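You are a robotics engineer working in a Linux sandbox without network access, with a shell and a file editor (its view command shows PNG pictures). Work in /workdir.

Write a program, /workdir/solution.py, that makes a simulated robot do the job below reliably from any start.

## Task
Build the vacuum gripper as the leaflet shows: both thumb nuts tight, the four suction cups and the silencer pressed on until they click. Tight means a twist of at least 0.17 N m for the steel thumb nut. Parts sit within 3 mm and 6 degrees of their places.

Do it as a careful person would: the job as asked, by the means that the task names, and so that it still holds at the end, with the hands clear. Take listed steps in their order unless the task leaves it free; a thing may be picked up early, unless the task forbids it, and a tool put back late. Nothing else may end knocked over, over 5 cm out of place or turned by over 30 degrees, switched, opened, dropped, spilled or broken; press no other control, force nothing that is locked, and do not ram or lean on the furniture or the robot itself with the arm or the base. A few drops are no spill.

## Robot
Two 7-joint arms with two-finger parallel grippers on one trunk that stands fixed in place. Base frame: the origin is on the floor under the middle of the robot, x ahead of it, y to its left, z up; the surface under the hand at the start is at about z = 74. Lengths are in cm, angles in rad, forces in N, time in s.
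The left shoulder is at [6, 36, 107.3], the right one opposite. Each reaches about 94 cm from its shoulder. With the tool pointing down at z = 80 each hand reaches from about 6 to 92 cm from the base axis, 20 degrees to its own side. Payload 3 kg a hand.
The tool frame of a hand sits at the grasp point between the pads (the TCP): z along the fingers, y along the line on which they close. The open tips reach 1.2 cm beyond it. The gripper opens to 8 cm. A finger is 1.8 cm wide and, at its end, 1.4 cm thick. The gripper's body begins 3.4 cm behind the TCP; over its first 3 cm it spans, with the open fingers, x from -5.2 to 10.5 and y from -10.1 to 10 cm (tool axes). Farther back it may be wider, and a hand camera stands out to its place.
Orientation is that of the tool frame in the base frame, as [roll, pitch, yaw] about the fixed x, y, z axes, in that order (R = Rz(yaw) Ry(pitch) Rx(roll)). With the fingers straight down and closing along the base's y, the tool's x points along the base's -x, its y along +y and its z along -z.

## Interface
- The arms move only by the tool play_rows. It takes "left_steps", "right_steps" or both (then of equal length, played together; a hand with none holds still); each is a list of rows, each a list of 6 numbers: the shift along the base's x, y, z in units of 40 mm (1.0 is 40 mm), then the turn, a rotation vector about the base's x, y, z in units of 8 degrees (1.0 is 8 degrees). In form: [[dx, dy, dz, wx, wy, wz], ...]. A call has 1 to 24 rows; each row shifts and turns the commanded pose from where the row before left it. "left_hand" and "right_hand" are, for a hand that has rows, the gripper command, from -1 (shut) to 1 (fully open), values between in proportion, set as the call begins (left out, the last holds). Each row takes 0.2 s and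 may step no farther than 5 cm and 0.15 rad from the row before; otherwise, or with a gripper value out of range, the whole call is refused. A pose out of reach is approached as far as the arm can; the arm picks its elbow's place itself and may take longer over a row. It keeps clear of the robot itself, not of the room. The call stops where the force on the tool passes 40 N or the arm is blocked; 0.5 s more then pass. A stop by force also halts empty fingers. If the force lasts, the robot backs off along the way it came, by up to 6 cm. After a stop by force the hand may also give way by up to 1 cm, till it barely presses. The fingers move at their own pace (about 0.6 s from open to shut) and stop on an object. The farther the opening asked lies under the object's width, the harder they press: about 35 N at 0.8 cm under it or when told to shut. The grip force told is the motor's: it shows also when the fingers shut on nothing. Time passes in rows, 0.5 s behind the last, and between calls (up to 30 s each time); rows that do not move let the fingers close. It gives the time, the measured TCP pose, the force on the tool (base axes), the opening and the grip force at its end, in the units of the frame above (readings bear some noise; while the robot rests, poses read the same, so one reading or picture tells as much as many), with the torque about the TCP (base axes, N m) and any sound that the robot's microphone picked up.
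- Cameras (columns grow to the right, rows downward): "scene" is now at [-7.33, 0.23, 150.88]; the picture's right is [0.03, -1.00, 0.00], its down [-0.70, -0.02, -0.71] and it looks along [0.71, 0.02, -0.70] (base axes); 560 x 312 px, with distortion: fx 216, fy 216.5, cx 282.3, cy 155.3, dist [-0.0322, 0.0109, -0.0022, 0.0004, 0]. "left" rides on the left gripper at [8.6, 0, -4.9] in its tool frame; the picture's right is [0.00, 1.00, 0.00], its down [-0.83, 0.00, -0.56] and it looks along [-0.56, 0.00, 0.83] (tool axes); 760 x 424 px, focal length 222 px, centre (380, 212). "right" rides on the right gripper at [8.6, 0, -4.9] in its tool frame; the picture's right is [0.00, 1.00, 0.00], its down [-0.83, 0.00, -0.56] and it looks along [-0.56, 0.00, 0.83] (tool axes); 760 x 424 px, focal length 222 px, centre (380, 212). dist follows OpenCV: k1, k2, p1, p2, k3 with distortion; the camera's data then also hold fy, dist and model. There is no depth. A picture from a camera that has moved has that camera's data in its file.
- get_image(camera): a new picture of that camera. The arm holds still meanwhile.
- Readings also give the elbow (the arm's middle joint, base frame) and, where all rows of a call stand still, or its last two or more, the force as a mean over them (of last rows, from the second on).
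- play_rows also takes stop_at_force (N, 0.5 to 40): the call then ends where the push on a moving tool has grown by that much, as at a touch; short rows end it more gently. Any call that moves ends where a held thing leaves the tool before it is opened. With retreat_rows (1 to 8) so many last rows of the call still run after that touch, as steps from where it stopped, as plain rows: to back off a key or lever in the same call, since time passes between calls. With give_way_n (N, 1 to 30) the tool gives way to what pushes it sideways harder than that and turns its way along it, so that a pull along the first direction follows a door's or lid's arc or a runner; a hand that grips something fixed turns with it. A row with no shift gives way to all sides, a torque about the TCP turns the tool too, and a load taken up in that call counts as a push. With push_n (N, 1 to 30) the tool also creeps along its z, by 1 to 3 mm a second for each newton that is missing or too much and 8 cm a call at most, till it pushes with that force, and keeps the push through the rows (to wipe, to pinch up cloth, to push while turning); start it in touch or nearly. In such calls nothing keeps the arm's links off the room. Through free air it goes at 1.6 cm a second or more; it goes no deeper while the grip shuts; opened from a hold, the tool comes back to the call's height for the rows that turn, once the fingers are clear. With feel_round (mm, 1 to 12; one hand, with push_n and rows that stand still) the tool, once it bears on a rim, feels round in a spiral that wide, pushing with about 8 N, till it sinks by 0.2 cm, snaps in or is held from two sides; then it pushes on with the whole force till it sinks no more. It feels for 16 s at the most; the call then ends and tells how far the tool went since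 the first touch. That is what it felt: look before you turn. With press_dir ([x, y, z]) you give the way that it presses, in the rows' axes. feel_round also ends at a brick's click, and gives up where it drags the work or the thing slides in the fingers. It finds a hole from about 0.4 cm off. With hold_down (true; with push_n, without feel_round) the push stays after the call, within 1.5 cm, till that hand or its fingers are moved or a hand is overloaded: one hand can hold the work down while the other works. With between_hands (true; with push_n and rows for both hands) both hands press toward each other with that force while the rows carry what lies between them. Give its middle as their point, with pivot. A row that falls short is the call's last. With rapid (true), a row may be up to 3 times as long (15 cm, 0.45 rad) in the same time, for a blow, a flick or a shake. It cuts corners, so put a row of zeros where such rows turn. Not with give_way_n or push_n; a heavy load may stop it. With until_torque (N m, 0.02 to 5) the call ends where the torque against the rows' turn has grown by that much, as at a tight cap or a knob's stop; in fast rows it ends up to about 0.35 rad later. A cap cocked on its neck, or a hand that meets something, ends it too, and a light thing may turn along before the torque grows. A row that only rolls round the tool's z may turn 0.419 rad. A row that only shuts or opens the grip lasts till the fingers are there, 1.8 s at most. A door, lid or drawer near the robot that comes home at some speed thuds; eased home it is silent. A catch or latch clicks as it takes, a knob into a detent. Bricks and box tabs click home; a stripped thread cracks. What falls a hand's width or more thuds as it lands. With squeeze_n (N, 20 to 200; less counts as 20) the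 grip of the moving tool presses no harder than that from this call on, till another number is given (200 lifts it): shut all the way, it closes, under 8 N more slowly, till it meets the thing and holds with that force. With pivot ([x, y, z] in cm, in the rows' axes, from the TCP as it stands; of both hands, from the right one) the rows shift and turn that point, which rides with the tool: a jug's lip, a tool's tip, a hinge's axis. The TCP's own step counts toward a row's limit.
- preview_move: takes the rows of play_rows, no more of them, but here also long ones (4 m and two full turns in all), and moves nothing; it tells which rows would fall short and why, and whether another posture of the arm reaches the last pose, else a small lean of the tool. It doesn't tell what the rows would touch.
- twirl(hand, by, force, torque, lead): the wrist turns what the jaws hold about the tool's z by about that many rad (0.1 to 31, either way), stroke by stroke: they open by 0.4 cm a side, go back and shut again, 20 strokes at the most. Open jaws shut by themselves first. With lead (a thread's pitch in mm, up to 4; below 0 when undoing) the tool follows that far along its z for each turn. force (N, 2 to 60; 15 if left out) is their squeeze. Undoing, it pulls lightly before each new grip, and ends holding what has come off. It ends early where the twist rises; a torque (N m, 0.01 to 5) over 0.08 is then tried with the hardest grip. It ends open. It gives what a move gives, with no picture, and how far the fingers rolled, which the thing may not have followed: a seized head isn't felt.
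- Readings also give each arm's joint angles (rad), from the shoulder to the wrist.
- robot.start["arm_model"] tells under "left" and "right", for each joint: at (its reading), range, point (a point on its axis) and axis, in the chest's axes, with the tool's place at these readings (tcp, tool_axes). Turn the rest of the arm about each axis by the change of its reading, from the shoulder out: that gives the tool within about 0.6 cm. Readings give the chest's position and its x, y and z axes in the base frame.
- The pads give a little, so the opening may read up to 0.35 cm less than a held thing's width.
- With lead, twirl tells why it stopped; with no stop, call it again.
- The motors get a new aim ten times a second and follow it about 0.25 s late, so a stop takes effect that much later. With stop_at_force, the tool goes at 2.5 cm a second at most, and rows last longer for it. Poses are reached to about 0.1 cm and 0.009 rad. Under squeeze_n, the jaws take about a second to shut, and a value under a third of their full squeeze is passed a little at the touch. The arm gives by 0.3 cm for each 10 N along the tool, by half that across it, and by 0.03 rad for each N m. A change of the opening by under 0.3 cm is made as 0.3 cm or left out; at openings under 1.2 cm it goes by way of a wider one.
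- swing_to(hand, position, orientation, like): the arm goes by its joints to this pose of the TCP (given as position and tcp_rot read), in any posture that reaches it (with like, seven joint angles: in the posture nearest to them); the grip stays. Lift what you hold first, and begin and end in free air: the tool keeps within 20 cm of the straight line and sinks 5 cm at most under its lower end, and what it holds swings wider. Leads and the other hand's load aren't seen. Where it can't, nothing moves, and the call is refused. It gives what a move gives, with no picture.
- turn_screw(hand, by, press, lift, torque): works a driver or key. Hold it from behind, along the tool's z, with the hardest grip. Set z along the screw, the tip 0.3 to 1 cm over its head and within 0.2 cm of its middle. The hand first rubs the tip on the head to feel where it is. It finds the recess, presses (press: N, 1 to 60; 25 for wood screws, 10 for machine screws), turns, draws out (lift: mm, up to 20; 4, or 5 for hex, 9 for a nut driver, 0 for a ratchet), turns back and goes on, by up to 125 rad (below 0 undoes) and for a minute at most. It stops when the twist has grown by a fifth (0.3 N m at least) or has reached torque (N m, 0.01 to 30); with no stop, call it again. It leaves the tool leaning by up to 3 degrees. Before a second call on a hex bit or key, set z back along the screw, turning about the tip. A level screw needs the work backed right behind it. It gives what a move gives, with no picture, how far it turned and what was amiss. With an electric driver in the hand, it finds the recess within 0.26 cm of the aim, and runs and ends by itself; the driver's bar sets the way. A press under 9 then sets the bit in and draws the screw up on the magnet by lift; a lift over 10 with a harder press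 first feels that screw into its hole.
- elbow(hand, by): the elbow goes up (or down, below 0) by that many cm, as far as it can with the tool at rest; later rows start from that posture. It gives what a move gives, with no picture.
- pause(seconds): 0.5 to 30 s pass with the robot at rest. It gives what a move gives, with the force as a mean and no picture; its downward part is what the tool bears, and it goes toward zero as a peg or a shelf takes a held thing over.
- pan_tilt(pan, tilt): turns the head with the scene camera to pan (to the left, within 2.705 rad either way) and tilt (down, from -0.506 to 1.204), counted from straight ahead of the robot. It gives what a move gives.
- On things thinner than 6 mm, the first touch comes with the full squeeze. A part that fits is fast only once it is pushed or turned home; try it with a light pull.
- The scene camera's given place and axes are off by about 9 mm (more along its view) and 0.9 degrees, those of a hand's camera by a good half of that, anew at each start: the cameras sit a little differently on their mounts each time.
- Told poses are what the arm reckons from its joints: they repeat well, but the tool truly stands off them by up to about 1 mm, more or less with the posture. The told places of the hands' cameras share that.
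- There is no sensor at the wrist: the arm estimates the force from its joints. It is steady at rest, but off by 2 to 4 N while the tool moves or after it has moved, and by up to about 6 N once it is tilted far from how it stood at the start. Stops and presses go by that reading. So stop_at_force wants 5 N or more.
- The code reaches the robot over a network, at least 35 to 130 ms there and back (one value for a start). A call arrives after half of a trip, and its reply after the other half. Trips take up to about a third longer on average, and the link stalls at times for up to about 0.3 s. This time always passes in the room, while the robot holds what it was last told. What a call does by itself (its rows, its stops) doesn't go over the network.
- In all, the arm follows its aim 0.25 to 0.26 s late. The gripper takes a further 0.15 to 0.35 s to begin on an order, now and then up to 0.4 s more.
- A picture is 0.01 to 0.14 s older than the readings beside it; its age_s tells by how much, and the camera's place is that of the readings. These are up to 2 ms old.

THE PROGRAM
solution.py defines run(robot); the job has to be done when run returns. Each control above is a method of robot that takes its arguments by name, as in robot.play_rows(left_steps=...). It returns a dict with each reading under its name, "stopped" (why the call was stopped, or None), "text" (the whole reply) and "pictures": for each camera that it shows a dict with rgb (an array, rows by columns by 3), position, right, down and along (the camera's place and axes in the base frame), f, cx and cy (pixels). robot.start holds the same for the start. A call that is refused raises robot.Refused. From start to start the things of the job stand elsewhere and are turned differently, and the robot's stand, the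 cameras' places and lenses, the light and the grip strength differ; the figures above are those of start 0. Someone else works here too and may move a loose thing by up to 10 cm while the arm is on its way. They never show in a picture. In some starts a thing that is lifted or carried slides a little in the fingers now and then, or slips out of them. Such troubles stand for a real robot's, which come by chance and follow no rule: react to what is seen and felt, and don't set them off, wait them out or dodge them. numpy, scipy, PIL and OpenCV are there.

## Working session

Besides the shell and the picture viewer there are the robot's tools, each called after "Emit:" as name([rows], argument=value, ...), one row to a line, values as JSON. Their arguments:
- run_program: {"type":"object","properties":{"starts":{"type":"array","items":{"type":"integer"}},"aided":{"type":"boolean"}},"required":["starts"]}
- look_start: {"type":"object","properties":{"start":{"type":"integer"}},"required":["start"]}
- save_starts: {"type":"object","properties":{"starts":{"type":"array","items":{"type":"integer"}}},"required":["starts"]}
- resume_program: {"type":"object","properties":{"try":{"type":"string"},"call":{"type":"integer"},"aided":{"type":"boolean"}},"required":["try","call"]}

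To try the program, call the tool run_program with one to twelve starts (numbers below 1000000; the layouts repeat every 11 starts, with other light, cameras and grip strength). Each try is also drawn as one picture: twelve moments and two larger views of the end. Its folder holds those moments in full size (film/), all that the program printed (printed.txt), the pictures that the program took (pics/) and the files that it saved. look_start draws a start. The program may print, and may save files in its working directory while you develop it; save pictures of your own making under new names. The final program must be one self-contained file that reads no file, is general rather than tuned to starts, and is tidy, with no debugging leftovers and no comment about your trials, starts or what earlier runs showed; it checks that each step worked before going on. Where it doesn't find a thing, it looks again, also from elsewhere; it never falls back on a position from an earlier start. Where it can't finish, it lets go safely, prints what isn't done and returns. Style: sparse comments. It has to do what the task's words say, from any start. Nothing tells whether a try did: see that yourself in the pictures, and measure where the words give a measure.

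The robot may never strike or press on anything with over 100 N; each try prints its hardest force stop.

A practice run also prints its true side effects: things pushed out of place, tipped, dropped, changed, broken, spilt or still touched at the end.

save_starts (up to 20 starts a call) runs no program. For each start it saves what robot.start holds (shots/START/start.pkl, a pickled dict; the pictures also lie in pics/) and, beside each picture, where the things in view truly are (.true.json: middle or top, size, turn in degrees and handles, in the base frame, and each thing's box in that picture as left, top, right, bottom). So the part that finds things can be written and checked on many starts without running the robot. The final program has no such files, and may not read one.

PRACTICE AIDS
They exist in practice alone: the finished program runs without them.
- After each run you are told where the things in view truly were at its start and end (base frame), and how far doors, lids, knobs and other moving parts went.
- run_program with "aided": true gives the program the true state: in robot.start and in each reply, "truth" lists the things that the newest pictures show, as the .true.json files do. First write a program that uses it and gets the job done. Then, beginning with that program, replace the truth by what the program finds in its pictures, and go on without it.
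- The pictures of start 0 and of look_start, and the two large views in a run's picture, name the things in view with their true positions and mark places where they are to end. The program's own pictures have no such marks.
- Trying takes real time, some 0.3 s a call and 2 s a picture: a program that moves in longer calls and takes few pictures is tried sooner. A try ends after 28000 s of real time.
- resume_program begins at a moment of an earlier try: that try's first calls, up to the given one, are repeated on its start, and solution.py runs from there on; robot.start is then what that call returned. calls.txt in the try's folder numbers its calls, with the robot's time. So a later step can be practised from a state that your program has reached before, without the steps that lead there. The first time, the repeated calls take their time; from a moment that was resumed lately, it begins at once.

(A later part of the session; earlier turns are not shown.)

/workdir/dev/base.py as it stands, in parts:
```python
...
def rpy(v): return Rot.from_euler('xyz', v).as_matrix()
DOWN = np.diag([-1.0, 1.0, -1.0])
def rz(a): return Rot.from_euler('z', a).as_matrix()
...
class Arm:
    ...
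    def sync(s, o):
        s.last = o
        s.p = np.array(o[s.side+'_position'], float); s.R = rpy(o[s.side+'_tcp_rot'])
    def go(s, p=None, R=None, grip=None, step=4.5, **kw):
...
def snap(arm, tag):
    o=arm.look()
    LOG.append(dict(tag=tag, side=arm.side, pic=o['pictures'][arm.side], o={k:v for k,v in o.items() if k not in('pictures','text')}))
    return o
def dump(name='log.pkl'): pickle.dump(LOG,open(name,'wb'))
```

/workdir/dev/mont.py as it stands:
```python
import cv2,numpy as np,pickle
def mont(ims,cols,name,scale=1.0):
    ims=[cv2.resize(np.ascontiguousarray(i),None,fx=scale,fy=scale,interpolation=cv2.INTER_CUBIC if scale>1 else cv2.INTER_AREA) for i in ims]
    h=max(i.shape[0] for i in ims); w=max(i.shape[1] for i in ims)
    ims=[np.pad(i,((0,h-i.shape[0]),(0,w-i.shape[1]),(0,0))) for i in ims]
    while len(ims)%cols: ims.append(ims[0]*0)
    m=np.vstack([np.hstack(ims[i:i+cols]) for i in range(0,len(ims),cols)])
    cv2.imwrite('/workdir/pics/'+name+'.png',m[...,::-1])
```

View /workdir/pics/m1.png

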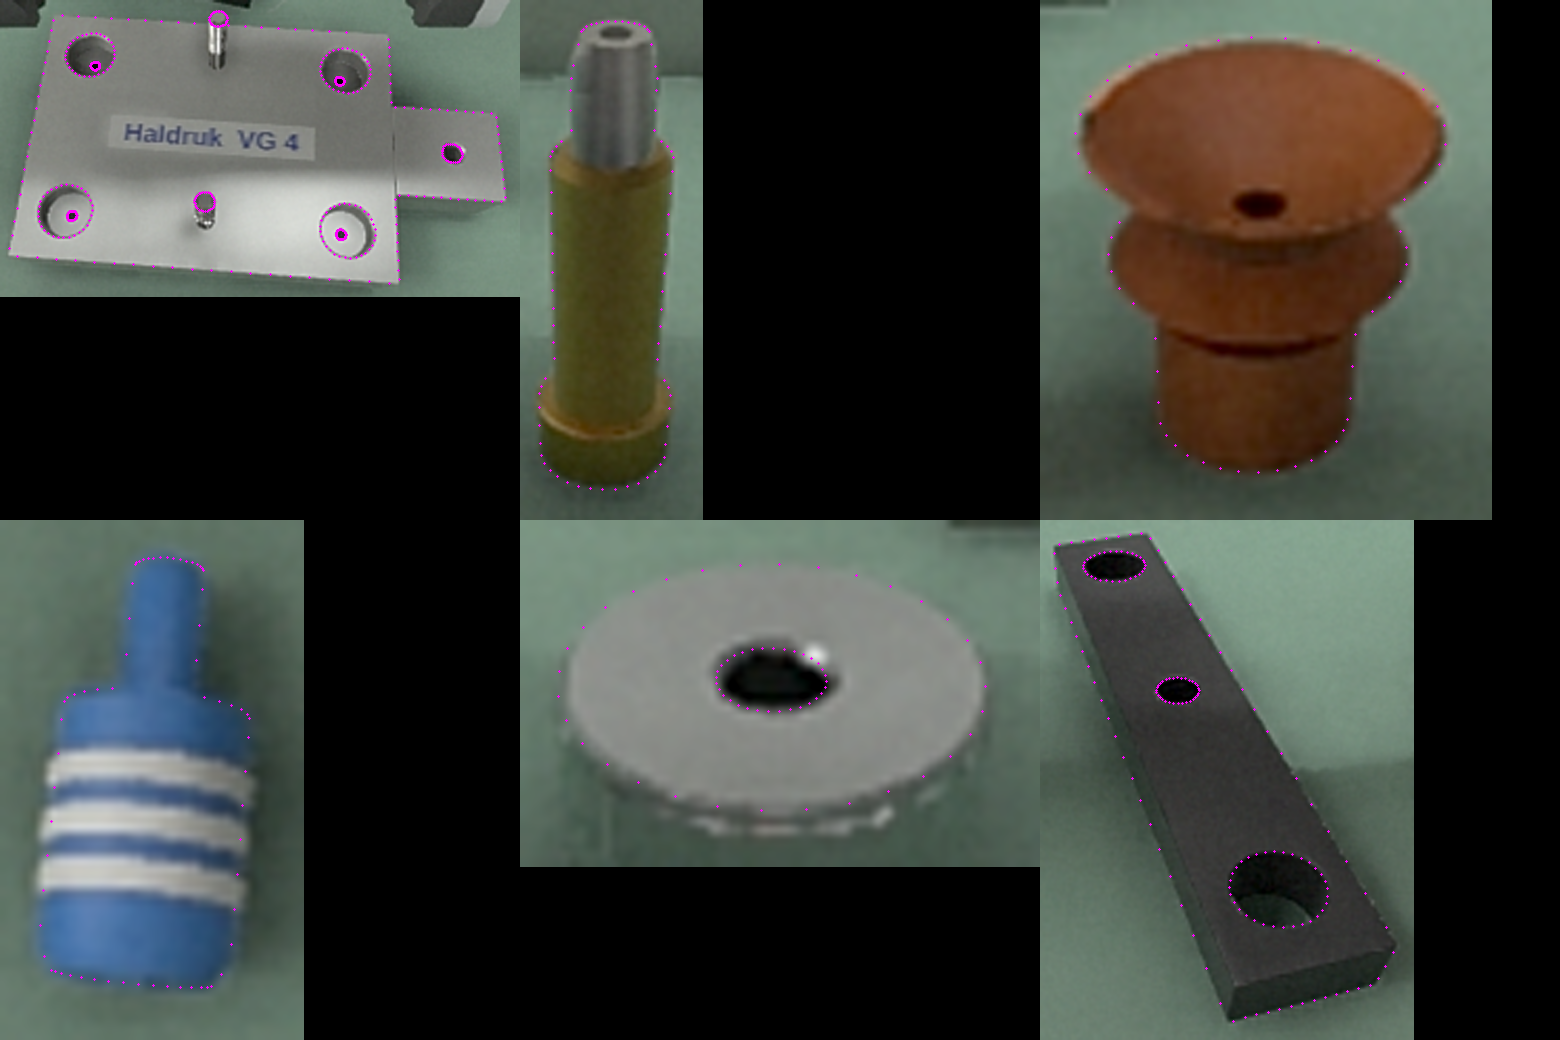

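```bash
cd /workdir
cat > dev/exp.py <<'EOF'
def brief(o,side,tag=''):
    extra=[l for l in o['text'].split('\n') if not l.startswith(('left_','right_','chest','head','clock','left joints','right joints'))]
    print(tag,o['clock'],o[side+'_position'],o[side+'_tcp_rot'],'F',o[side+'_ft_force'],'T',o[side+'_ft_torque'],'op',o[side+'_opening'],o[side+'_grip_force'],o['stopped'],extra)
def W(w): return w/4-1
class X(Arm):
    def to(s,p,R=None,grip=None,tag=None,fine=True,**kw):
        R=s.R if R is None else R
        o=s.go(p,R,grip,**kw)
        if fine and not o['stopped'] and np.linalg.norm(s.p-p)>0.04 and not kw: o=s.go(p,R)
        if tag: brief(o,s.side,tag)
        return o
    def rows(s,rows,tag='',grip=None,**kw):
        a={s.side+'_steps':[[r[0]/4,r[1]/4,r[2]/4]+[np.degrees(x)/8 for x in (list(r[3:]) or [0,0,0])] for r in rows]}
        if grip is not None: a[s.side+'_hand']=grip
        o=s.r.play_rows(**a,**kw); s.sync(o); brief(o,s.side,tag); return o
    def grip(s,w,tag='grip',**kw): return s.rows([[0,0,0]]*2,tag,W(w),**kw)
MAN=np.array([73.731,8.193,74]); MR=rz(np.radians(-93.9))
def man(x,y,z): return MAN+MR@[x,y,z]
EOF
cat dev/base.py dev/exp.py > solution.py; cat >> solution.py <<'EOF'
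def run(robot):
    L = X(robot,'left'); Rr = X(robot,'right')
    Rr.go([45,-45,108])
    for (x,y),sx,off in [((58.089,8.442),4.6,0),((77.227,34.416),-4.6,0.12)]:
        L.to([x,y,86],DOWN,W(3)); L.to([x,y,76.6],DOWN,tag='at'); L.grip(0); snap(L,'g')
        L.to([x,y,86],DOWN); t=man(sx,-2.9,0)+[off,0,0]
        L.to([t[0],t[1],86],DOWN); L.to([t[0],t[1],78.9],DOWN,tag='hover'); snap(L,'h')
        L.rows([[0,0,-0.2]]*8,'ins',stop_at_force=8)
        L.rows([[0,0,0]]*3,'still')
        L.rows([[0,0,0]]*3,'still')
        if L.p[2]>77.9: L.rows([[0,0,0]]*3,'feel',push_n=8,feel_round=3)
        L.grip(3); snap(L,'r'); L.to([t[0],t[1],86],DOWN)
    R=rz(np.radians(15.7))@DOWN
    L.to([63.157,35.224,86],R,W(4)); L.to([63.157,35.224,75.35],R,tag='at'); L.grip(0); snap(L,'g'); L.to([63.157,35.224,86],R)
    R=MR@DOWN; t=man(0,-2.9,0)
    L.to([t[0],t[1],86],R); L.to([t[0],t[1],81.2],R,tag='hover'); snap(L,'h')
    L.rows([[0,0,-0.2]]*22,'ins',stop_at_force=8); L.grip(4); snap(L,'r'); L.to([t[0],t[1],86],R)
    x,y=60.978,-3.82
    L.to([x,y,86],R); L.to([x,y,75.45],R,tag='at'); L.grip(0); snap(L,'g'); L.to([x,y,86],R)
    L.to([t[0],t[1],86],R); L.to([t[0],t[1],80.4],R,tag='hover'); snap(L,'h')
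    L.rows([[0,0,-0.15]]*14,'ins',stop_at_force=6); snap(L,'i')
    dump()
EOF
```

```text
(no output)
```

Emit:
run_program(starts=[0], aided=true)

```text
start 0: the program ran to its end; ended at 83 s after 75 calls; force stops 0; side effects: vg nut1 is still touched; picture: runs/005_start0/film.png
truly, at the start (base frame, cm): gripper manifold middle [73.6, 6.5, 76.2], turned -94.0 degrees; brass cup stem middle [58.1, 8.5, 76.1], turned 74.0 degrees; brass cup stem middle [86.1, 2.6, 76.1], turned 50.0 degrees; brass cup stem middle [77.2, 34.5, 76.1], turned -14.0 degrees; brass cup stem middle [92.0, -12.2, 76.1], turned -96.0 degrees; clamp bar middle [63.1, 35.3, 74.5], turned 16.0 degrees; clamp bar middle [82.7, 12.1, 74.5], turned -105.0 degrees; suction cup middle [71.3, 20.4, 75.1], turned -26.0 degrees; suction cup middle [64.5, 12.2, 75.1], turned 116.0 degrees; suction cup middle [70.6, -29.8, 75.1], turned 26.0 degrees; suction cup middle [62.4, -21.5, 75.1], turned 21.0 degrees; steel thumb nut middle [68.9, -14.6, 74.7], turned 30.0 degrees; steel thumb nut middle [60.9, -3.8, 74.7], turned -53.0 degrees; silencer cartridge middle [61.7, 20.8, 74.7], turned -95.0 degrees; silencer block middle [67.0, -7.0, 74.9], turned -90.0 degrees; cup board middle [80.5, -14.0, 74.7], turned -90.0 degrees
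truly, at the end (base frame, cm): gripper manifold middle [73.5, 6.4, 76.2], turned -94.0 degrees; brass cup stem middle [70.4, 3.9, 77.1], turned 74.0 degrees; brass cup stem middle [86.1, 2.6, 76.1], turned 50.0 degrees; brass cup stem middle [71.1, 13.1, 77.1], turned -12.0 degrees; brass cup stem middle [92.0, -12.2, 76.1], turned -96.0 degrees; clamp bar middle [70.8, 8.5, 76.3], turned -95.0 degrees; clamp bar middle [82.7, 12.1, 74.5], turned -105.0 degrees; suction cup middle [71.3, 20.4, 75.1], turned -26.0 degrees; suction cup middle [64.5, 12.2, 75.1], turned 116.0 degrees; suction cup middle [70.6, -29.8, 75.1], turned 26.0 degrees; suction cup middle [62.4, -21.5, 75.1], turned 21.0 degrees; steel thumb nut middle [68.9, -14.6, 74.7], turned 30.0 degrees; steel thumb nut middle [71.0, 8.3, 80.1], turned -50.0 degrees; silencer cartridge middle [61.7, 20.8, 74.7], turned -95.0 degrees; silencer block middle [67.0, -7.0, 74.9], turned -90.0 degrees; stem block middle [82.0, 26.0, 74.7], turned -90.0 degrees
es on the row's line, as far along as the tool got"]
still 41.4 [71.23, 12.95, 78.34] [3.14, 0.001, -3.142] F [-0.6, 0.2, -0.1] T [0.31, -0.08, 0.24] op 1.2 34.7 None []
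still 42.6 [71.23, 12.96, 78.34] [3.14, 0.001, -3.142] F [-0.7, 0.2, -0.1] T [0.32, -0.08, 0.24] op 1.2 35.2 None []
feel 45.6 [71.06, 13.01, 77.56] [-3.14, -0.002, 3.142] F [0.8, 0.6, 0.9] T [0.11, 0.0, 0.12] op 1.2 35.1 stopped in row 3 (left hand): it sank and bears again, or is held from two sides; the commanded pose is now the measured one ['the left tool went since the first touch: [-0.19, 0.06, -0.78]', 'stopped in row 3 (left hand): it sank and bears again, or is held from two sides; the commanded pose is now the measured one']
grip 47.0 [71.05, 13.02, 77.55] [-3.14, -0.002, 3.142] F [1.1, 0.5, 0.0] T [0.1, 0.01, 0.11] op 3.0 0.1 None []
at 53.6 [63.08, 35.16, 75.29] [-3.133, 0.0, -2.873] F [-0.5, -0.5, -0.9] T [0.21, -0.11, 0.02] op 4.0 0.0 None []
grip 55.0 [63.09, 35.17, 75.28] [-3.133, -0.002, -2.873] F [-0.7, -0.6, -0.8] T [0.21, -0.13, 0.02] op 2.17 35.0 None []
hover 63.4 [70.84, 8.31, 81.22] [3.14, -0.002, 1.503] F [-0.2, 0.9, 1.1] T [0.09, -0.03, 0.05] op 2.17 35.1 None []
ins 66.5 [70.85, 8.29, 79.68] [3.14, -0.002, 1.503] F [-0.1, -1.7, -0.1] T [0.27, 0.01, 0.07] op 2.17 35.0 stopped in row 11 (left hand): the force on the tool changed by as much as was asked; the commanded pose now lies on the row's line, as far along as the tool got ["stopped in row 11 (left hand): the force on the tool changed by as much as was asked; the commanded pose now lies on the row's line, as far along as the tool got"]
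grip 67.9 [70.76, 8.31, 79.67] [3.14, -0.002, 1.503] F [0.3, -2.1, 0.3] T [0.38, 0.05, 0.04] op 3.97 0.1 None []
at 73.4 [61.04, -3.84, 75.49] [-3.14, 0.0, 1.501] F [-0.5, -0.3, -0.1] T [0.3, -0.11, -0.03] op 3.97 0.0 None []
grip 74.8 [61.07, -3.82, 75.5] [3.136, 0.0, 1.503] F [-0.1, -0.6, 0.5] T [0.29, -0.11, -0.03] op 2.36 34.4 None []
hover 81.1 [70.93, 8.28, 80.8] [3.136, -0.003, 1.501] F [-0.5, -0.4, 14.8] T [0.12, 0.11, 0.17] op 2.36 34.9 None []
ins 82.6 [70.97, 8.26, 80.65] [3.136, -0.005, 1.501] F [-0.1, 0.4, 1.9] T [0.21, 0.03, 0.03] op 2.36 35.0 stopped in row 4 (left hand): the force on the tool changed by as much as was asked; the commanded pose now lies on the row's line, as far along as the tool got ["stopped in row 4 (left hand): the force on the tool changed by as much as was asked; the commanded pose now lies on the row's line, as far along as the tool got"]
```

```bash
cd /workdir; sed -e 's/; the commanded pose now.*//' runs/005_start0/printed.txt | head -16 | cut -c1-260; cd dev;  python3 -c "
from mont import *
L=pickle.load(open('../runs/005_start0/log.pkl','rb'))
mont([l['pic']['rgb'][::-1,::-1][20:260,260:500] for l in L],6,'m1',1.3)"; tail -12 ../runs/005_start0/calls.txt
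```

```text
at 7.8 [58.12, 8.44, 76.64] [3.138, 0.003, 3.142] F [-0.9, -1.2, 0.8] T [0.27, -0.09, 0.04] op 2.97 0.1 None []
grip 9.2 [58.12, 8.45, 76.64] [3.138, 0.003, 3.142] F [-1.0, -0.9, 0.7] T [0.26, -0.08, 0.04] op 1.18 35.1 None []
hover 15.3 [70.59, 3.79, 78.85] [-3.14, -0.003, -3.14] F [-1.5, -0.2, -1.8] T [0.21, -0.14, -0.14] op 1.18 34.8 None []
ins 17.2 [70.61, 3.82, 78.23] [-3.14, -0.003, -3.14] F [-1.1, -0.5, 0.0] T [0.15, -0.06, 0.03] op 1.18 34.9 stopped in row 6 (left hand): the force on the tool changed by as much as was asked
still 18.4 [70.61, 3.82, 78.23] [-3.14, -0.003, -3.14] F [-1.3, -0.5, 0.0] T [0.15, -0.05, 0.03] op 1.18 34.5 None []
still 19.6 [70.61, 3.82, 78.23] [-3.14, -0.003, -3.14] F [-1.2, -0.6, 0.1] T [0.14, -0.04, 0.02] op 1.18 34.8 None []
feel 22.3 [70.46, 3.81, 77.61] [3.138, 0.002, 3.141] F [-0.8, -1.1, 1.8] T [0.29, -0.04, 0.07] op 1.18 34.9 stopped in row 3 (left hand): it sank and bears again, or is held from two sides; the commanded pose is now the measured one ['the left tool went since 
grip 23.5 [70.46, 3.81, 77.6] [3.138, 0.002, 3.141] F [-0.7, -1.5, 1.0] T [0.29, -0.04, 0.07] op 2.98 0.1 None []
at 30.4 [77.19, 34.42, 76.56] [-3.136, -0.003, 3.14] F [1.0, 0.8, -0.2] T [0.08, 0.07, 0.02] op 2.98 0.1 None []
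grip 31.8 [77.2, 34.42, 76.57] [-3.136, -0.003, 3.14] F [1.2, 1.0, -0.3] T [0.09, 0.08, 0.02] op 1.2 35.0 None []
hover 38.4 [71.19, 12.92, 78.8] [3.14, 0.001, -3.142] F [1.1, -1.0, -1.3] T [0.44, -0.01, 0.16] op 1.2 34.8 None []
ins 40.2 [71.23, 12.95, 78.34] [3.14, 0.001, -3.142] F [-0.6, 0.3, -0.2] T [0.32, -0.07, 0.23] op 1.2 35.5 stopped in row 5 (left hand): the force on the tool changed by as much as was asked
still 41.4 [71.23, 12.95, 78.34] [3.14, 0.001, -3.142] F [-0.6, 0.2, -0.1] T [0.31, -0.08, 0.24] op 1.2 34.7 None []
still 42.6 [71.23, 12.96, 78.34] [3.14, 0.001, -3.142] F [-0.7, 0.2, -0.1] T [0.32, -0.08, 0.24] op 1.2 35.2 None []
feel 45.6 [71.06, 13.01, 77.56] [-3.14, -0.002, 3.142] F [0.8, 0.6, 0.9] T [0.11, 0.0, 0.12] op 1.2 35.1 stopped in row 3 (left hand): it sank and bears again, or is held from two sides; the commanded pose is now the measured one ['the left tool went since the
grip 47.0 [71.05, 13.02, 77.55] [-3.14, -0.002, 3.142] F [1.1, 0.5, 0.0] T [0.1, 0.01, 0.11] op 3.0 0.1 None []
64 73.4 s play_rows
65 74.8 s play_rows
66 75.0 s get_image
67 76.2 s play_rows
68 77.0 s play_rows
69 78.4 s play_rows
70 79.2 s play_rows
71 80.3 s play_rows
72 81.1 s play_rows
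73 81.2 s get_image
74 82.6 s play_rows
75 82.7 s get_image
```

View /workdir/pics/m1.png

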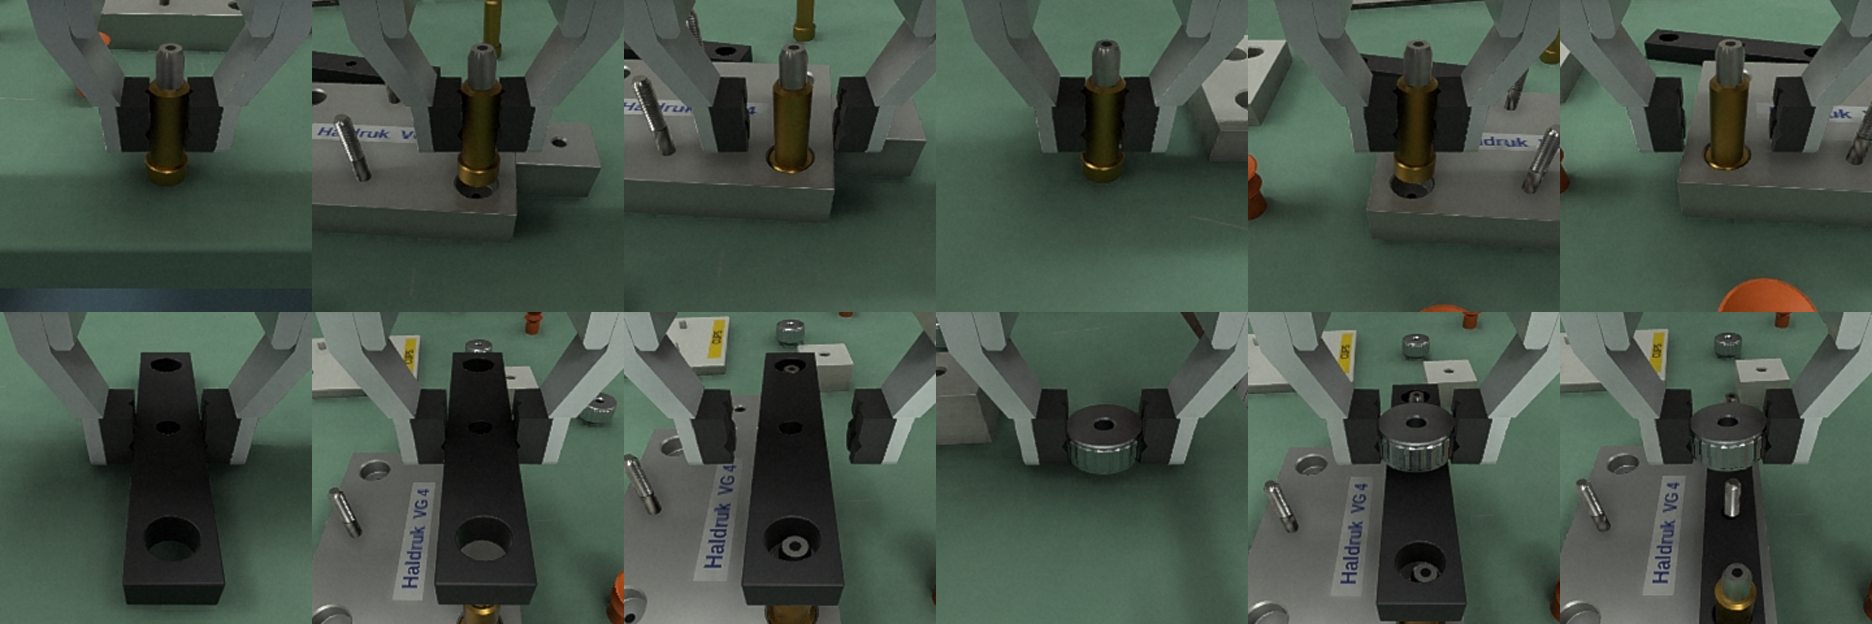

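```bash
cd /workdir; cat >> dev/exp.py <<'EOF'
def brief(o,side,tag=''):
    extra=[l.split('; the commanded')[0] for l in o['text'].split('\n') if not l.startswith(('left_','right_','chest','head','clock','left joints','right joints'))]
    print(tag,o['clock'],o[side+'_position'],np.round(Rot.from_matrix(rpy(o[side+'_tcp_rot'])@DOWN.T).as_rotvec(),3),'F',o[side+'_ft_force'],'T',o[side+'_ft_torque'],'op',o[side+'_opening'],o[side+'_grip_force'],extra)
def tr(o,name): return [(t['centre'],t['yaw'],t['tilt']) for t in o.get('truth',[]) if name in t['name']]
EOF
cat dev/base.py dev/exp.py > solution.py; cat >> solution.py <<'EOF'
def run(robot):
    o=robot.pause(seconds=0.5); robot.start.update(o)
    L = X(robot,'left'); Rr = X(robot,'right')
    R=MR@DOWN
    L.to([70.8,8.35,80.3],R,tag='h'); snap(L,'h')
    L.rows([[0,0,-0.15]]*14,'ins',stop_at_force=6); snap(L,'i')
    o=L.rows([[0,0,0]]*3,'feel',push_n=8,feel_round=3); snap(L,'i'); print(tr(o,'nut'),tr(o,'manif'))
    for k in range(4):
        o=robot.twirl(hand='left',by=6.28,force=15,torque=0.2,lead=1.0); L.sync(o); brief(o,'left','tw'); o=snap(L,'t'); o=robot.pause(seconds=0.5);print(tr(o,'nut'),tr(o,'manif'))
    dump()
EOF
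```

```text
(no output)
```

Emit:
resume_program(try="runs/005_start0", call=74, aided=true)

```text
start 0: the program ran to its end; ended at 226 s after 20 calls; force stops 0; side effects: none; picture: runs/006_start0/film.png
truly, at the start (base frame, cm): gripper manifold middle [73.6, 6.5, 76.2], turned -94.0 degrees; brass cup stem middle [58.1, 8.5, 76.1], turned 74.0 degrees; brass cup stem middle [86.1, 2.6, 76.1], turned 50.0 degrees; brass cup stem middle [77.2, 34.5, 76.1], turned -14.0 degrees; brass cup stem middle [92.0, -12.2, 76.1], turned -96.0 degrees; clamp bar middle [63.1, 35.3, 74.5], turned 16.0 degrees; clamp bar middle [82.7, 12.1, 74.5], turned -105.0 degrees; suction cup middle [71.3, 20.4, 75.1], turned -26.0 degrees; suction cup middle [64.5, 12.2, 75.1], turned 116.0 degrees; suction cup middle [70.6, -29.8, 75.1], turned 26.0 degrees; suction cup middle [62.4, -21.5, 75.1], turned 21.0 degrees; steel thumb nut middle [68.9, -14.6, 74.7], turned 30.0 degrees; steel thumb nut middle [60.9, -3.8, 74.7], turned -53.0 degrees; silencer cartridge middle [61.7, 20.8, 74.7], turned -95.0 degrees; silencer block middle [67.0, -7.0, 74.9], turned -90.0 degrees; cup board middle [80.5, -14.0, 74.7], turned -90.0 degrees
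truly, at the end (base frame, cm): gripper manifold middle [73.5, 7.4, 76.2], turned -94.0 degrees; brass cup stem middle [70.4, 4.8, 77.1], turned 74.0 degrees; brass cup stem middle [86.1, 2.6, 76.1], turned 50.0 degrees; brass cup stem middle [71.1, 14.0, 77.1], turned -11.0 degrees; brass cup stem middle [92.0, -12.2, 76.1], turned -96.0 degrees; clamp bar middle [70.8, 9.4, 76.3], turned -95.0 degrees; clamp bar middle [82.7, 12.1, 74.5], turned -105.0 degrees; suction cup middle [71.3, 20.4, 75.1], turned -26.0 degrees; suction cup middle [64.5, 12.2, 75.1], turned 116.0 degrees; suction cup middle [70.6, -29.8, 75.1], turned 26.0 degrees; suction cup middle [62.4, -21.5, 75.1], turned 21.0 degrees; steel thumb nut middle [68.9, -14.6, 74.7], turned 30.0 degrees; steel thumb nut middle [70.7, 9.4, 77.7], turned -48.0 degrees; silencer cartridge middle [61.7, 20.8, 74.7], turned -95.0 degrees; silencer block middle [67.0, -7.0, 74.9], turned -90.0 degrees; stem block middle [82.0, 26.0, 74.7], turned -90.0 degrees
h 85.3 [70.85, 8.29, 80.3] [-0.006 -0.003 -1.634] F [-0.7, -0.6, 1.2] T [0.32, -0.13, -0.01] op 2.36 35.2 []
ins 88.5 [70.79, 8.35, 78.83] [-0.005 -0.004 -1.632] F [-0.5, -0.6, 0.6] T [0.3, -0.12, 0.13] op 2.36 34.5 ['stopped in row 12 (left hand): the force on the tool changed by as much as was asked']
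feel 100.5 [70.71, 9.25, 78.83] [-0.006 -0.007 -1.643] F [-5.9, -1.4, 10.6] T [0.12, -0.17, -0.05] op 2.36 35.0 ['the left tool went since the first touch: [-0.09, 0.9, 0.0]']
[([68.9, -14.6, 74.7], 30.0, 0), ([70.7, 9.3, 78.1], -50.0, 0)] [([73.5, 7.3, 76.2], -94.0, 0)]
tw 130.4 [70.71, 9.33, 78.72] [-0.004  0.005 -1.637] F [1.5, -0.2, -1.0] T [0.21, 0.11, -0.1] op 3.78 0.1 ['fingers rolled: 6.283', 'strokes: 4']
[([68.9, -14.6, 74.7], 30.0, 0), ([70.7, 9.3, 78.0], -49.0, 0)] [([73.5, 7.3, 76.2], -94.0, 0)]
tw 162.0 [70.69, 9.32, 78.69] [-0.014  0.006 -1.636] F [-1.2, -0.6, 0.6] T [0.25, -0.14, -0.08] op 3.78 0.1 ['fingers rolled: 6.283', 'strokes: 4']
[([68.9, -14.6, 74.7], 30.0, 0), ([70.7, 9.3, 77.9], -49.0, 0)] [([73.4, 7.3, 76.2], -94.0, 0)]
tw 192.8 [70.69, 9.3, 78.59] [-0.014  0.006 -1.639] F [-0.8, -1.0, -0.3] T [0.29, -0.21, 0.09] op 3.78 0.1 ['fingers rolled: 6.283', 'strokes: 4']
[([68.9, -14.6, 74.7], 30.0, 0), ([70.7, 9.3, 77.8], -49.0, 0)] [([73.4, 7.3, 76.2], -94.0, 0)]
tw 224.3 [70.73, 9.34, 78.55] [-0.018  0.011 -1.636] F [-0.6, -0.3, -0.6] T [0.19, -0.17, -0.08] op 3.78 0.1 ['fingers rolled: 6.283', 'strokes: 4']
[([68.9, -14.6, 74.7], 30.0, 0), ([70.7, 9.4, 77.7], -48.0, 0)] [([73.5, 7.4, 76.2], -94.0, 0)]
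```

```bash
cd /workdir; cat dev/base.py dev/exp.py > solution.py; cat >> solution.py <<'EOF'
def run(robot):
    o=robot.pause(seconds=0.5); robot.start.update(o)
    L = X(robot,'left'); Rr = X(robot,'right')
    R=MR@DOWN
    for k in range(2):
        o=robot.twirl(hand='left',by=20,force=15,torque=0.25,lead=1.0); L.sync(o); brief(o,'left','tw'); o=snap(L,'t'); o=robot.pause(seconds=0.5);print(tr(o,'nut'),tr(o,'manif'))
    L.grip(0)
    for k in range(6):
        o=L.rows([[0,0,0,0,0,-0.02]]*2+[[0,0,0]]*3,'turn'); print(tr(o,'nut'),tr(o,'manif'))
    L.grip(4); snap(L,'t')
    dump()
EOF
tail -3 runs/006_start0/calls.txt
```

```text
92 224.3 s twirl
93 224.4 s get_image
94 225.5 s pause
```

Emit:
resume_program(try="runs/006_start0", call=94, aided=true)

```text
start 0: the program ran to its end; ended at 352 s after 16 calls; force stops 0; side effects: none; picture: runs/007_start0/film.png
truly, at the start (base frame, cm): gripper manifold middle [73.6, 6.5, 76.2], turned -94.0 degrees; brass cup stem middle [58.1, 8.5, 76.1], turned 74.0 degrees; brass cup stem middle [86.1, 2.6, 76.1], turned 50.0 degrees; brass cup stem middle [77.2, 34.5, 76.1], turned -14.0 degrees; brass cup stem middle [92.0, -12.2, 76.1], turned -96.0 degrees; clamp bar middle [63.1, 35.3, 74.5], turned 16.0 degrees; clamp bar middle [82.7, 12.1, 74.5], turned -105.0 degrees; suction cup middle [71.3, 20.4, 75.1], turned -26.0 degrees; suction cup middle [64.5, 12.2, 75.1], turned 116.0 degrees; suction cup middle [70.6, -29.8, 75.1], turned 26.0 degrees; suction cup middle [62.4, -21.5, 75.1], turned 21.0 degrees; steel thumb nut middle [68.9, -14.6, 74.7], turned 30.0 degrees; steel thumb nut middle [60.9, -3.8, 74.7], turned -53.0 degrees; silencer cartridge middle [61.7, 20.8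, 74.7], turned -95.0 degrees; silencer block middle [67.0, -7.0, 74.9], turned -90.0 degrees; cup board middle [80.5, -14.0, 74.7], turned -90.0 degrees
truly, at the end (base frame, cm): gripper manifold middle [72.2, 6.7, 76.2], turned -118.0 degrees; brass cup stem middle [68.4, 5.6, 77.1], turned 50.0 degrees; brass cup stem middle [86.1, 2.6, 76.1], turned 50.0 degrees; brass cup stem middle [72.7, 13.7, 77.1], turned -35.0 degrees; brass cup stem middle [92.0, -12.2, 76.1], turned -96.0 degrees; clamp bar middle [70.6, 9.7, 76.3], turned -118.0 degrees; clamp bar middle [82.7, 12.1, 74.5], turned -105.0 degrees; suction cup middle [71.3, 20.4, 75.1], turned -26.0 degrees; suction cup middle [64.5, 12.2, 75.1], turned 116.0 degrees; suction cup middle [70.6, -29.8, 75.1], turned 26.0 degrees; suction cup middle [62.4, -21.5, 75.1], turned 21.0 degrees; steel thumb nut middle [68.9, -14.6, 74.7], turned 30.0 degrees; steel thumb nut middle [70.5, 9.6, 77.5], turned -88.0 degrees; silencer cartridge middle [61.7, 20.8, 74.7], turned -95.0 degrees; silencer block middle [67.0, -7.0, 74.9], turned -90.0 degrees; stem block middle [82.0, 26.0, 74.7], turned -90.0 degrees
tw 299.8 [70.59, 9.55, 78.37] [-0.016  0.007 -1.77 ] F [-0.8, 0.1, 0.9] T [0.26, -0.22, -0.05] op 3.76 0.1 ['fingers rolled: 13.718', 'strokes: 8', 'stopped: the twist at the wrist rose to the torque asked for']
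[([68.9, -14.6, 74.7], 30.0, 0), ([70.6, 9.6, 77.5], -87.0, 0)] [([72.4, 6.7, 76.2], -117.0, 0)]
tw 338.7 [70.5, 9.59, 78.42] [-0.014  0.01  -1.435] F [1.2, -0.6, -0.9] T [0.19, 0.05, -0.04] op 3.8 0.0 ['fingers rolled: 3.857', 'strokes: 5', 'stopped: the twist at the wrist rose to the torque asked for']
[([68.9, -14.6, 74.7], 30.0, 0), ([70.5, 9.6, 77.5], -87.0, 0)] [([72.3, 6.7, 76.2], -117.0, 0)]
grip 341.3 [70.5, 9.59, 78.42] [-0.014  0.01  -1.435] F [-0.5, -0.1, 0.1] T [0.18, -0.12, -0.11] op 2.4 35.2 []
turn 342.9 [70.49, 9.59, 78.42] [-0.011  0.01  -1.472] F [-0.6, 1.7, 2.0] T [0.09, 0.08, 0.01] op 2.41 35.3 []
[([68.9, -14.6, 74.7], 30.0, 0), ([70.5, 9.6, 77.5], -88.0, 0)] [([72.2, 6.7, 76.2], -117.0, 0)]
turn 344.5 [70.48, 9.59, 78.41] [-0.012  0.012 -1.513] F [0.4, 1.3, 0.4] T [0.17, 0.27, -0.02] op 2.41 35.0 []
[([68.9, -14.6, 74.7], 30.0, 0), ([70.5, 9.6, 77.5], -88.0, 0)] [([72.2, 6.7, 76.2], -118.0, 0)]
turn 346.1 [70.48, 9.59, 78.41] [-0.01   0.011 -1.557] F [0.4, 1.3, 0.2] T [0.18, 0.27, 0.0] op 2.41 35.0 []
[([68.9, -14.6, 74.7], 30.0, 0), ([70.5, 9.6, 77.5], -88.0, 0)] [([72.2, 6.7, 76.2], -118.0, 0)]
turn 347.7 [70.48, 9.57, 78.41] [-0.012  0.016 -1.597] F [2.3, -0.2, -0.5] T [0.24, -0.08, 0.12] op 2.41 34.5 []
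[([68.9, -14.6, 74.7], 30.0, 0), ([70.5, 9.6, 77.5], -88.0, 0)] [([72.2, 6.7, 76.2], -118.0, 0)]
turn 349.4 [70.48, 9.57, 78.41] [-0.01   0.014 -1.632] F [0.1, 0.5, -0.6] T [0.21, -0.29, -0.13] op 2.4 35.3 []
[([68.9, -14.6, 74.7], 30.0, 0), ([70.5, 9.6, 77.5], -88.0, 0)] [([72.2, 6.7, 76.2], -118.0, 0)]
turn 351.0 [70.48, 9.57, 78.41] [-0.01   0.018 -1.678] F [0.7, 0.5, -0.1] T [0.18, -0.17, 0.0] op 2.39 34.7 []
[([68.9, -14.6, 74.7], 30.0, 0), ([70.5, 9.6, 77.5], -88.0, 0)] [([72.2, 6.7, 76.2], -118.0, 0)]
grip 352.2 [70.48, 9.56, 78.4] [-0.01   0.018 -1.678] F [1.1, 0.5, -0.1] T [0.14, -0.06, -0.06] op 3.99 0.1 []
```

```bash
cd /workdir; cat runs/007*/printed.txt | cut -c1-330 | head -5
```

```text
tw 299.8 [70.59, 9.55, 78.37] [-0.016  0.007 -1.77 ] F [-0.8, 0.1, 0.9] T [0.26, -0.22, -0.05] op 3.76 0.1 ['fingers rolled: 13.718', 'strokes: 8', 'stopped: the twist at the wrist rose to the torque asked for']
[([68.9, -14.6, 74.7], 30.0, 0), ([70.6, 9.6, 77.5], -87.0, 0)] [([72.4, 6.7, 76.2], -117.0, 0)]
tw 338.7 [70.5, 9.59, 78.42] [-0.014  0.01  -1.435] F [1.2, -0.6, -0.9] T [0.19, 0.05, -0.04] op 3.8 0.0 ['fingers rolled: 3.857', 'strokes: 5', 'stopped: the twist at the wrist rose to the torque asked for']
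[([68.9, -14.6, 74.7], 30.0, 0), ([70.5, 9.6, 77.5], -87.0, 0)] [([72.3, 6.7, 76.2], -117.0, 0)]
grip 341.3 [70.5, 9.59, 78.42] [-0.014  0.01  -1.435] F [-0.5, -0.1, 0.1] T [0.18, -0.12, -0.11] op 2.4 35.2 []
```

```bash
cd /workdir; ls -l --time-style=full-iso runs/ runs/007_start0/ runs/007_start0/pics | cut -c30-110 | tail -32; cat dev/base.py dev/exp.py > solution.py; cat >> solution.py <<'EOF'
import time
def run(robot):
    L = X(robot,'left'); Rr = X(robot,'right')
    print('t0',time.time()%10000)
    def T(tag,f):
        t=time.time(); o=f(); print(tag,round(time.time()-t,2),o.get('clock'))
    T('move1',lambda:robot.play_rows(left_steps=[[0,0,0.1,0,0,0]]))
    T('move10',lambda:robot.play_rows(left_steps=[[0,0,-0.02,0,0,0]]*10))
    T('move24',lambda:robot.play_rows(left_steps=[[0,0,0.02,0,0,0]]*24))
    T('pause5',lambda:robot.pause(seconds=5))
    T('img',lambda:robot.get_image(camera='left'))
    T('img',lambda:robot.get_image(camera='right'))
    T('prev',lambda:robot.preview_move(right_steps=[[1,0,0,0,0,0]]))
    print('t1',time.time()%10000)
EOF
```

```text
 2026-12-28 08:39:12.671939828 +0000 002_start0
 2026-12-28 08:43:52.123939828 +0000 003_start0
 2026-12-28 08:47:01.447939828 +0000 004_start0
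 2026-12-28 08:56:50.127939828 +0000 005_start0
 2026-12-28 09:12:25.927939828 +0000 006_start0
 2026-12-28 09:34:50.563939828 +0000 007_start0



169 1970-01-01 00:00:00.000000000 +0000 calls.txt
096 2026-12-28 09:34:50.551939828 +0000 film
324 1970-01-01 00:00:00.000000000 +0000 film.png
057 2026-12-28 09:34:31.223939828 +0000 log.pkl
096 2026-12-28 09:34:31.207090873 +0000 pics
087 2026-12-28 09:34:29.787939828 +0000 printed.txt
161 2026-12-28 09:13:12.702565928 +0000 solution.py



98 1970-01-01 00:00:00.000000000 +0000 121_left.json
83 1970-01-01 00:00:00.000000000 +0000 121_left.png
95 1970-01-01 00:00:00.000000000 +0000 125_left.json
07 1970-01-01 00:00:00.000000000 +0000 125_left.png
99 1970-01-01 00:00:00.000000000 +0000 135_left.json
93 1970-01-01 00:00:00.000000000 +0000 135_left.png
```

Emit:
run_program(starts=[1,2,3,4])

```text
start 1: the program ran to its end; ended at 15 s after 7 calls; force stops 0; side effects: none; picture: runs/008_start1/film.png
truly, at the start (base frame, cm): gripper manifold middle [80.4, 6.4, 76.2], turned -95.0 degrees; brass cup stem middle [86.9, 39.6, 76.1], turned 48.0 degrees; brass cup stem middle [64.8, 12.3, 76.1], turned 97.0 degrees; brass cup stem middle [73.5, 20.8, 76.1], turned 49.0 degrees; brass cup stem middle [62.5, 17.1, 76.1], turned 173.0 degrees; clamp bar middle [59.8, 41.7, 74.5], turned -91.0 degrees; clamp bar middle [65.1, 37.7, 74.5], turned -78.0 degrees; suction cup middle [67.5, 16.3, 75.1], turned 42.0 degrees; suction cup middle [64.7, -18.1, 75.1], turned -76.0 degrees; suction cup middle [65.8, 3.1, 75.1], turned -166.0 degrees; suction cup middle [60.5, -5.2, 75.1], turned -22.0 degrees; steel thumb nut middle [69.5, 28.0, 74.7], turned -128.0 degrees; steel thumb nut middle [89.3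, -20.3, 74.7], turned 95.0 degrees; silencer cartridge middle [86.9, 21.0, 74.7], turned -175.0 degrees; silencer block middle [67.0, -2.0, 74.9], turned -90.0 degrees; cup board middle [80.5, -9.0, 74.7], turned -90.0 degrees
truly, at the end (base frame, cm): gripper manifold middle [80.4, 6.4, 76.2], turned -95.0 degrees; brass cup stem middle [86.9, 39.6, 76.1], turned 48.0 degrees; brass cup stem middle [64.8, 12.3, 76.1], turned 97.0 degrees; brass cup stem middle [73.5, 20.8, 76.1], turned 49.0 degrees; brass cup stem middle [62.5, 17.1, 76.1], turned 173.0 degrees; clamp bar middle [59.8, 41.7, 74.5], turned -91.0 degrees; clamp bar middle [65.1, 37.7, 74.5], turned -78.0 degrees; suction cup middle [67.5, 16.3, 75.1], turned 42.0 degrees; suction cup middle [64.7, -18.1, 75.1], turned -76.0 degrees; suction cup middle [65.8, 3.1, 75.1], turned -166.0 degrees; suction cup middle [60.5, -5.2, 75.1], turned -22.0 degrees; steel thumb nut middle [69.5, 28.0, 74.7], turned -128.0 degrees; steel thumb nut middle [89.3, -20.3, 74.7], turned 95.0 degrees; silencer cartridge middle [86.9, 21.0, 74.7], turned -175.0 degrees; silencer block middle [67.0, -2.0, 74.9], turned -90.0 degrees; cup board middle [80.5, -9.0, 74.7], turned -90.0 degrees
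t0 595.2027428150177
move1 2.15 1.3
move10 4.39 3.8
move24 8.48 9.2
pause5 9.32 14.7
img 1.41 None
img 1.07 None
prev 0.23 None
t1 622.2520954608917

start 2: the program ran to its end; ended at 15 s after 7 calls; force stops 0; side effects: none; picture: runs/008_start2/film.png
truly, at the start (base frame, cm): gripper manifold middle [87.0, -5.5, 76.2], turned -92.0 degrees; brass cup stem middle [73.5, -8.4, 76.1], turned 64.0 degrees; brass cup stem middle [77.2, 3.9, 76.1], turned 66.0 degrees; brass cup stem middle [80.9, 19.1, 76.1], turned 84.0 degrees; brass cup stem middle [60.7, 1.6, 76.1], turned -71.0 degrees; clamp bar middle [73.8, -0.5, 74.5], turned -4.0 degrees; clamp bar middle [69.9, 18.2, 74.5], turned -172.0 degrees; suction cup middle [72.2, -13.2, 75.1], turned 162.0 degrees; suction cup middle [86.4, -16.7, 75.1], turned -76.0 degrees; suction cup middle [76.3, -45.3, 75.1], turned -94.0 degrees; suction cup middle [58.9, -42.8, 75.1], turned -11.0 degrees; steel thumb nut middle [57.7, -27.0, 74.7], turned 94.0 degrees; steel thumb nut middle [71.8, -45.6, 74.7], turned -14.0 degrees; silencer cartridge middle [64.0, 6.7, 74.7], turned 159.0 degrees; silencer block middle [67.0, -22.0, 74.9], turned -90.0 degrees; cup board middle [80.5, -29.0, 74.7], turned -90.0 degrees
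truly, at the end (base frame, cm): gripper manifold middle [87.0, -5.5, 76.2], turned -92.0 degrees; brass cup stem middle [73.5, -8.4, 76.1], turned 64.0 degrees; brass cup stem middle [77.2, 3.9, 76.1], turned 66.0 degrees; brass cup stem middle [80.9, 19.1, 76.1], turned 84.0 degrees; brass cup stem middle [60.7, 1.6, 76.1], turned -71.0 degrees; clamp bar middle [73.8, -0.5, 74.5], turned -4.0 degrees; clamp bar middle [69.9, 18.2, 74.5], turned -172.0 degrees; suction cup middle [72.2, -13.2, 75.1], turned 162.0 degrees; suction cup middle [86.4, -16.7, 75.1], turned -76.0 degrees; suction cup middle [76.3, -45.3, 75.1], turned -94.0 degrees; suction cup middle [58.9, -42.8, 75.1], turned -11.0 degrees; steel thumb nut middle [57.7, -27.0, 74.7], turned 94.0 degrees; steel thumb nut middle [71.8, -45.6, 74.7], turned -14.0 degrees; silencer cartridge middle [64.0, 6.7, 74.7], turned 159.0 degrees; silencer block middle [67.0, -22.0, 74.9], turned -90.0 degrees; cup board middle [80.5, -29.0, 74.7], turned -90.0 degrees
t0 595.292938709259
move1 2.18 1.3
move10 4.22 3.9
move24 8.53 9.3
pause5 9.81 14.9
img 2.05 None
img 1.28 None
prev 0.35 None
t1 623.7108223438263

start 3: the program ran to its end; ended at 15 s after 7 calls; force stops 0; side effects: none; picture: runs/008_start3/film.png
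truly, at the start (base frame, cm): gripper manifold middle [73.0, 0.2, 76.2], turned -4.0 degrees; brass cup stem middle [90.2, 5.9, 76.1], turned 20.0 degrees; brass cup stem middle [68.8, -13.9, 76.1], turned 17.0 degrees; brass cup stem middle [74.4, 17.3, 76.1], turned 9.0 degrees; brass cup stem middle [85.1, -9.9, 76.1], turned -63.0 degrees; clamp bar middle [61.8, 15.3, 74.5], turned -49.0 degrees; clamp bar middle [59.2, 0.9, 74.5], turned 83.0 degrees; suction cup middle [64.7, -9.9, 75.1], turned -159.0 degrees; suction cup middle [66.0, -27.6, 75.1], turned -160.0 degrees; suction cup middle [80.2, -10.2, 75.1], turned -174.0 degrees; suction cup middle [89.9, -8.7, 75.1], turned 54.0 degrees; steel thumb nut middle [86.3, -37.7, 74.7], turned 17.0 degrees; steel thumb nut middle [74.1, -15.5, 74.7], turned 176.0 degrees; silencer cartridge middle [79.4, -14.8, 74.7], turned 12.0 degrees; silencer block middle [67.0, -22.0, 74.9], turned -90.0 degrees; cup board middle [80.5, -29.0, 74.7], turned -90.0 degrees
truly, at the end (base frame, cm): gripper manifold middle [73.0, 0.2, 76.2], turned -4.0 degrees; brass cup stem middle [90.2, 5.9, 76.1], turned 20.0 degrees; brass cup stem middle [68.8, -13.9, 76.1], turned 17.0 degrees; brass cup stem middle [74.4, 17.3, 76.1], turned 9.0 degrees; brass cup stem middle [85.1, -9.9, 76.1], turned -63.0 degrees; clamp bar middle [61.8, 15.3, 74.5], turned -49.0 degrees; clamp bar middle [59.2, 0.9, 74.5], turned 83.0 degrees; suction cup middle [64.7, -9.9, 75.1], turned -159.0 degrees; suction cup middle [66.0, -27.6, 75.1], turned -160.0 degrees; suction cup middle [80.2, -10.2, 75.1], turned -174.0 degrees; suction cup middle [89.9, -8.7, 75.1], turned 54.0 degrees; steel thumb nut middle [86.3, -37.7, 74.7],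 turned 17.0 degrees; steel thumb nut middle [74.1, -15.5, 74.7], turned 176.0 degrees; silencer cartridge middle [79.4, -14.8, 74.7], turned 12.0 degrees; silencer block middle [67.0, -22.0, 74.9], turned -90.0 degrees; cup board middle [80.5, -29.0, 74.7], turned -90.0 degrees
t0 594.7966392040253
move1 1.57 0.9
move10 4.32 3.5
move24 8.96 9.0
pause5 9.34 14.6
img 1.68 None
img 1.15 None
prev 0.3 None
t1 622.1244139671326

start 4: the program ran to its end; ended at 15 s after 7 calls; force stops 0; side effects: none; picture: runs/008_start4/film.png
truly, at the start (base frame, cm): gripper manifold middle [61.5, -4.2, 76.2], turned -94.0 degrees; brass cup stem middle [73.6, -12.3, 76.1], turned 90.0 degrees; brass cup stem middle [74.1, 24.3, 76.1], turned 120.0 degrees; brass cup stem middle [60.0, 8.2, 76.1], turned -22.0 degrees; brass cup stem middle [85.1, -10.1, 76.1], turned -45.0 degrees; clamp bar middle [77.2, -4.6, 74.5], turned -1.0 degrees; clamp bar middle [63.1, 19.4, 74.5], turned -116.0 degrees; suction cup middle [72.1, -38.2, 75.1], turned -34.0 degrees; suction cup middle [79.5, -19.9, 75.1], turned 73.0 degrees; suction cup middle [71.8, 2.2, 75.1], turned -174.0 degrees; suction cup middle [60.5, -17.7, 75.1], turned -60.0 degrees; steel thumb nut middle [59.9, -25.6, 74.7], turned -89.0 degrees; steel thumb nut middle [70.0, -16.3, 74.7], turned -109.0 degrees; silencer cartridge middle [81.0, 1.2, 74.7], turned -55.0 degrees; silencer block middle [67.0, -22.0, 74.9], turned -90.0 degrees; stem block middle [82.0, 11.0, 74.7], turned -90.0 degrees
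truly, at the end (base frame, cm): gripper manifold middle [61.5, -4.2, 76.2], turned -94.0 degrees; brass cup stem middle [73.6, -12.3, 76.1], turned 90.0 degrees; brass cup stem middle [74.1, 24.3, 76.1], turned 120.0 degrees; brass cup stem middle [60.0, 8.2, 76.1], turned -22.0 degrees; brass cup stem middle [85.1, -10.1, 76.1], turned -45.0 degrees; clamp bar middle [77.2, -4.6, 74.5], turned -1.0 degrees; clamp bar middle [63.1, 19.4, 74.5], turned -116.0 degrees; suction cup middle [72.1, -38.2, 75.1], turned -34.0 degrees; suction cup middle [79.5, -19.9, 75.1], turned 73.0 degrees; suction cup middle [71.8, 2.2, 75.1], turned -174.0 degrees; suction cup middle [60.5, -17.7, 75.1], turned -60.0 degrees; steel thumb nut middle [59.9, -25.6, 74.7], turned -89.0 degrees; steel thumb nut middle [70.0, -16.3, 74.7], turned -109.0 degrees; silencer cartridge middle [81.0, 1.2, 74.7], turned -55.0 degrees; silencer block middle [67.0, -22.0, 74.9], turned -90.0 degrees; cup board middle [80.5, -29.0, 74.7], turned -90.0 degrees
t0 594.9692413806915
move1 2.23 1.3
move10 4.12 3.9
move24 8.51 9.3
pause5 9.24 14.9
img 1.74 None
img 1.18 None
prev 0.43 None
t1 622.4156720638275
```

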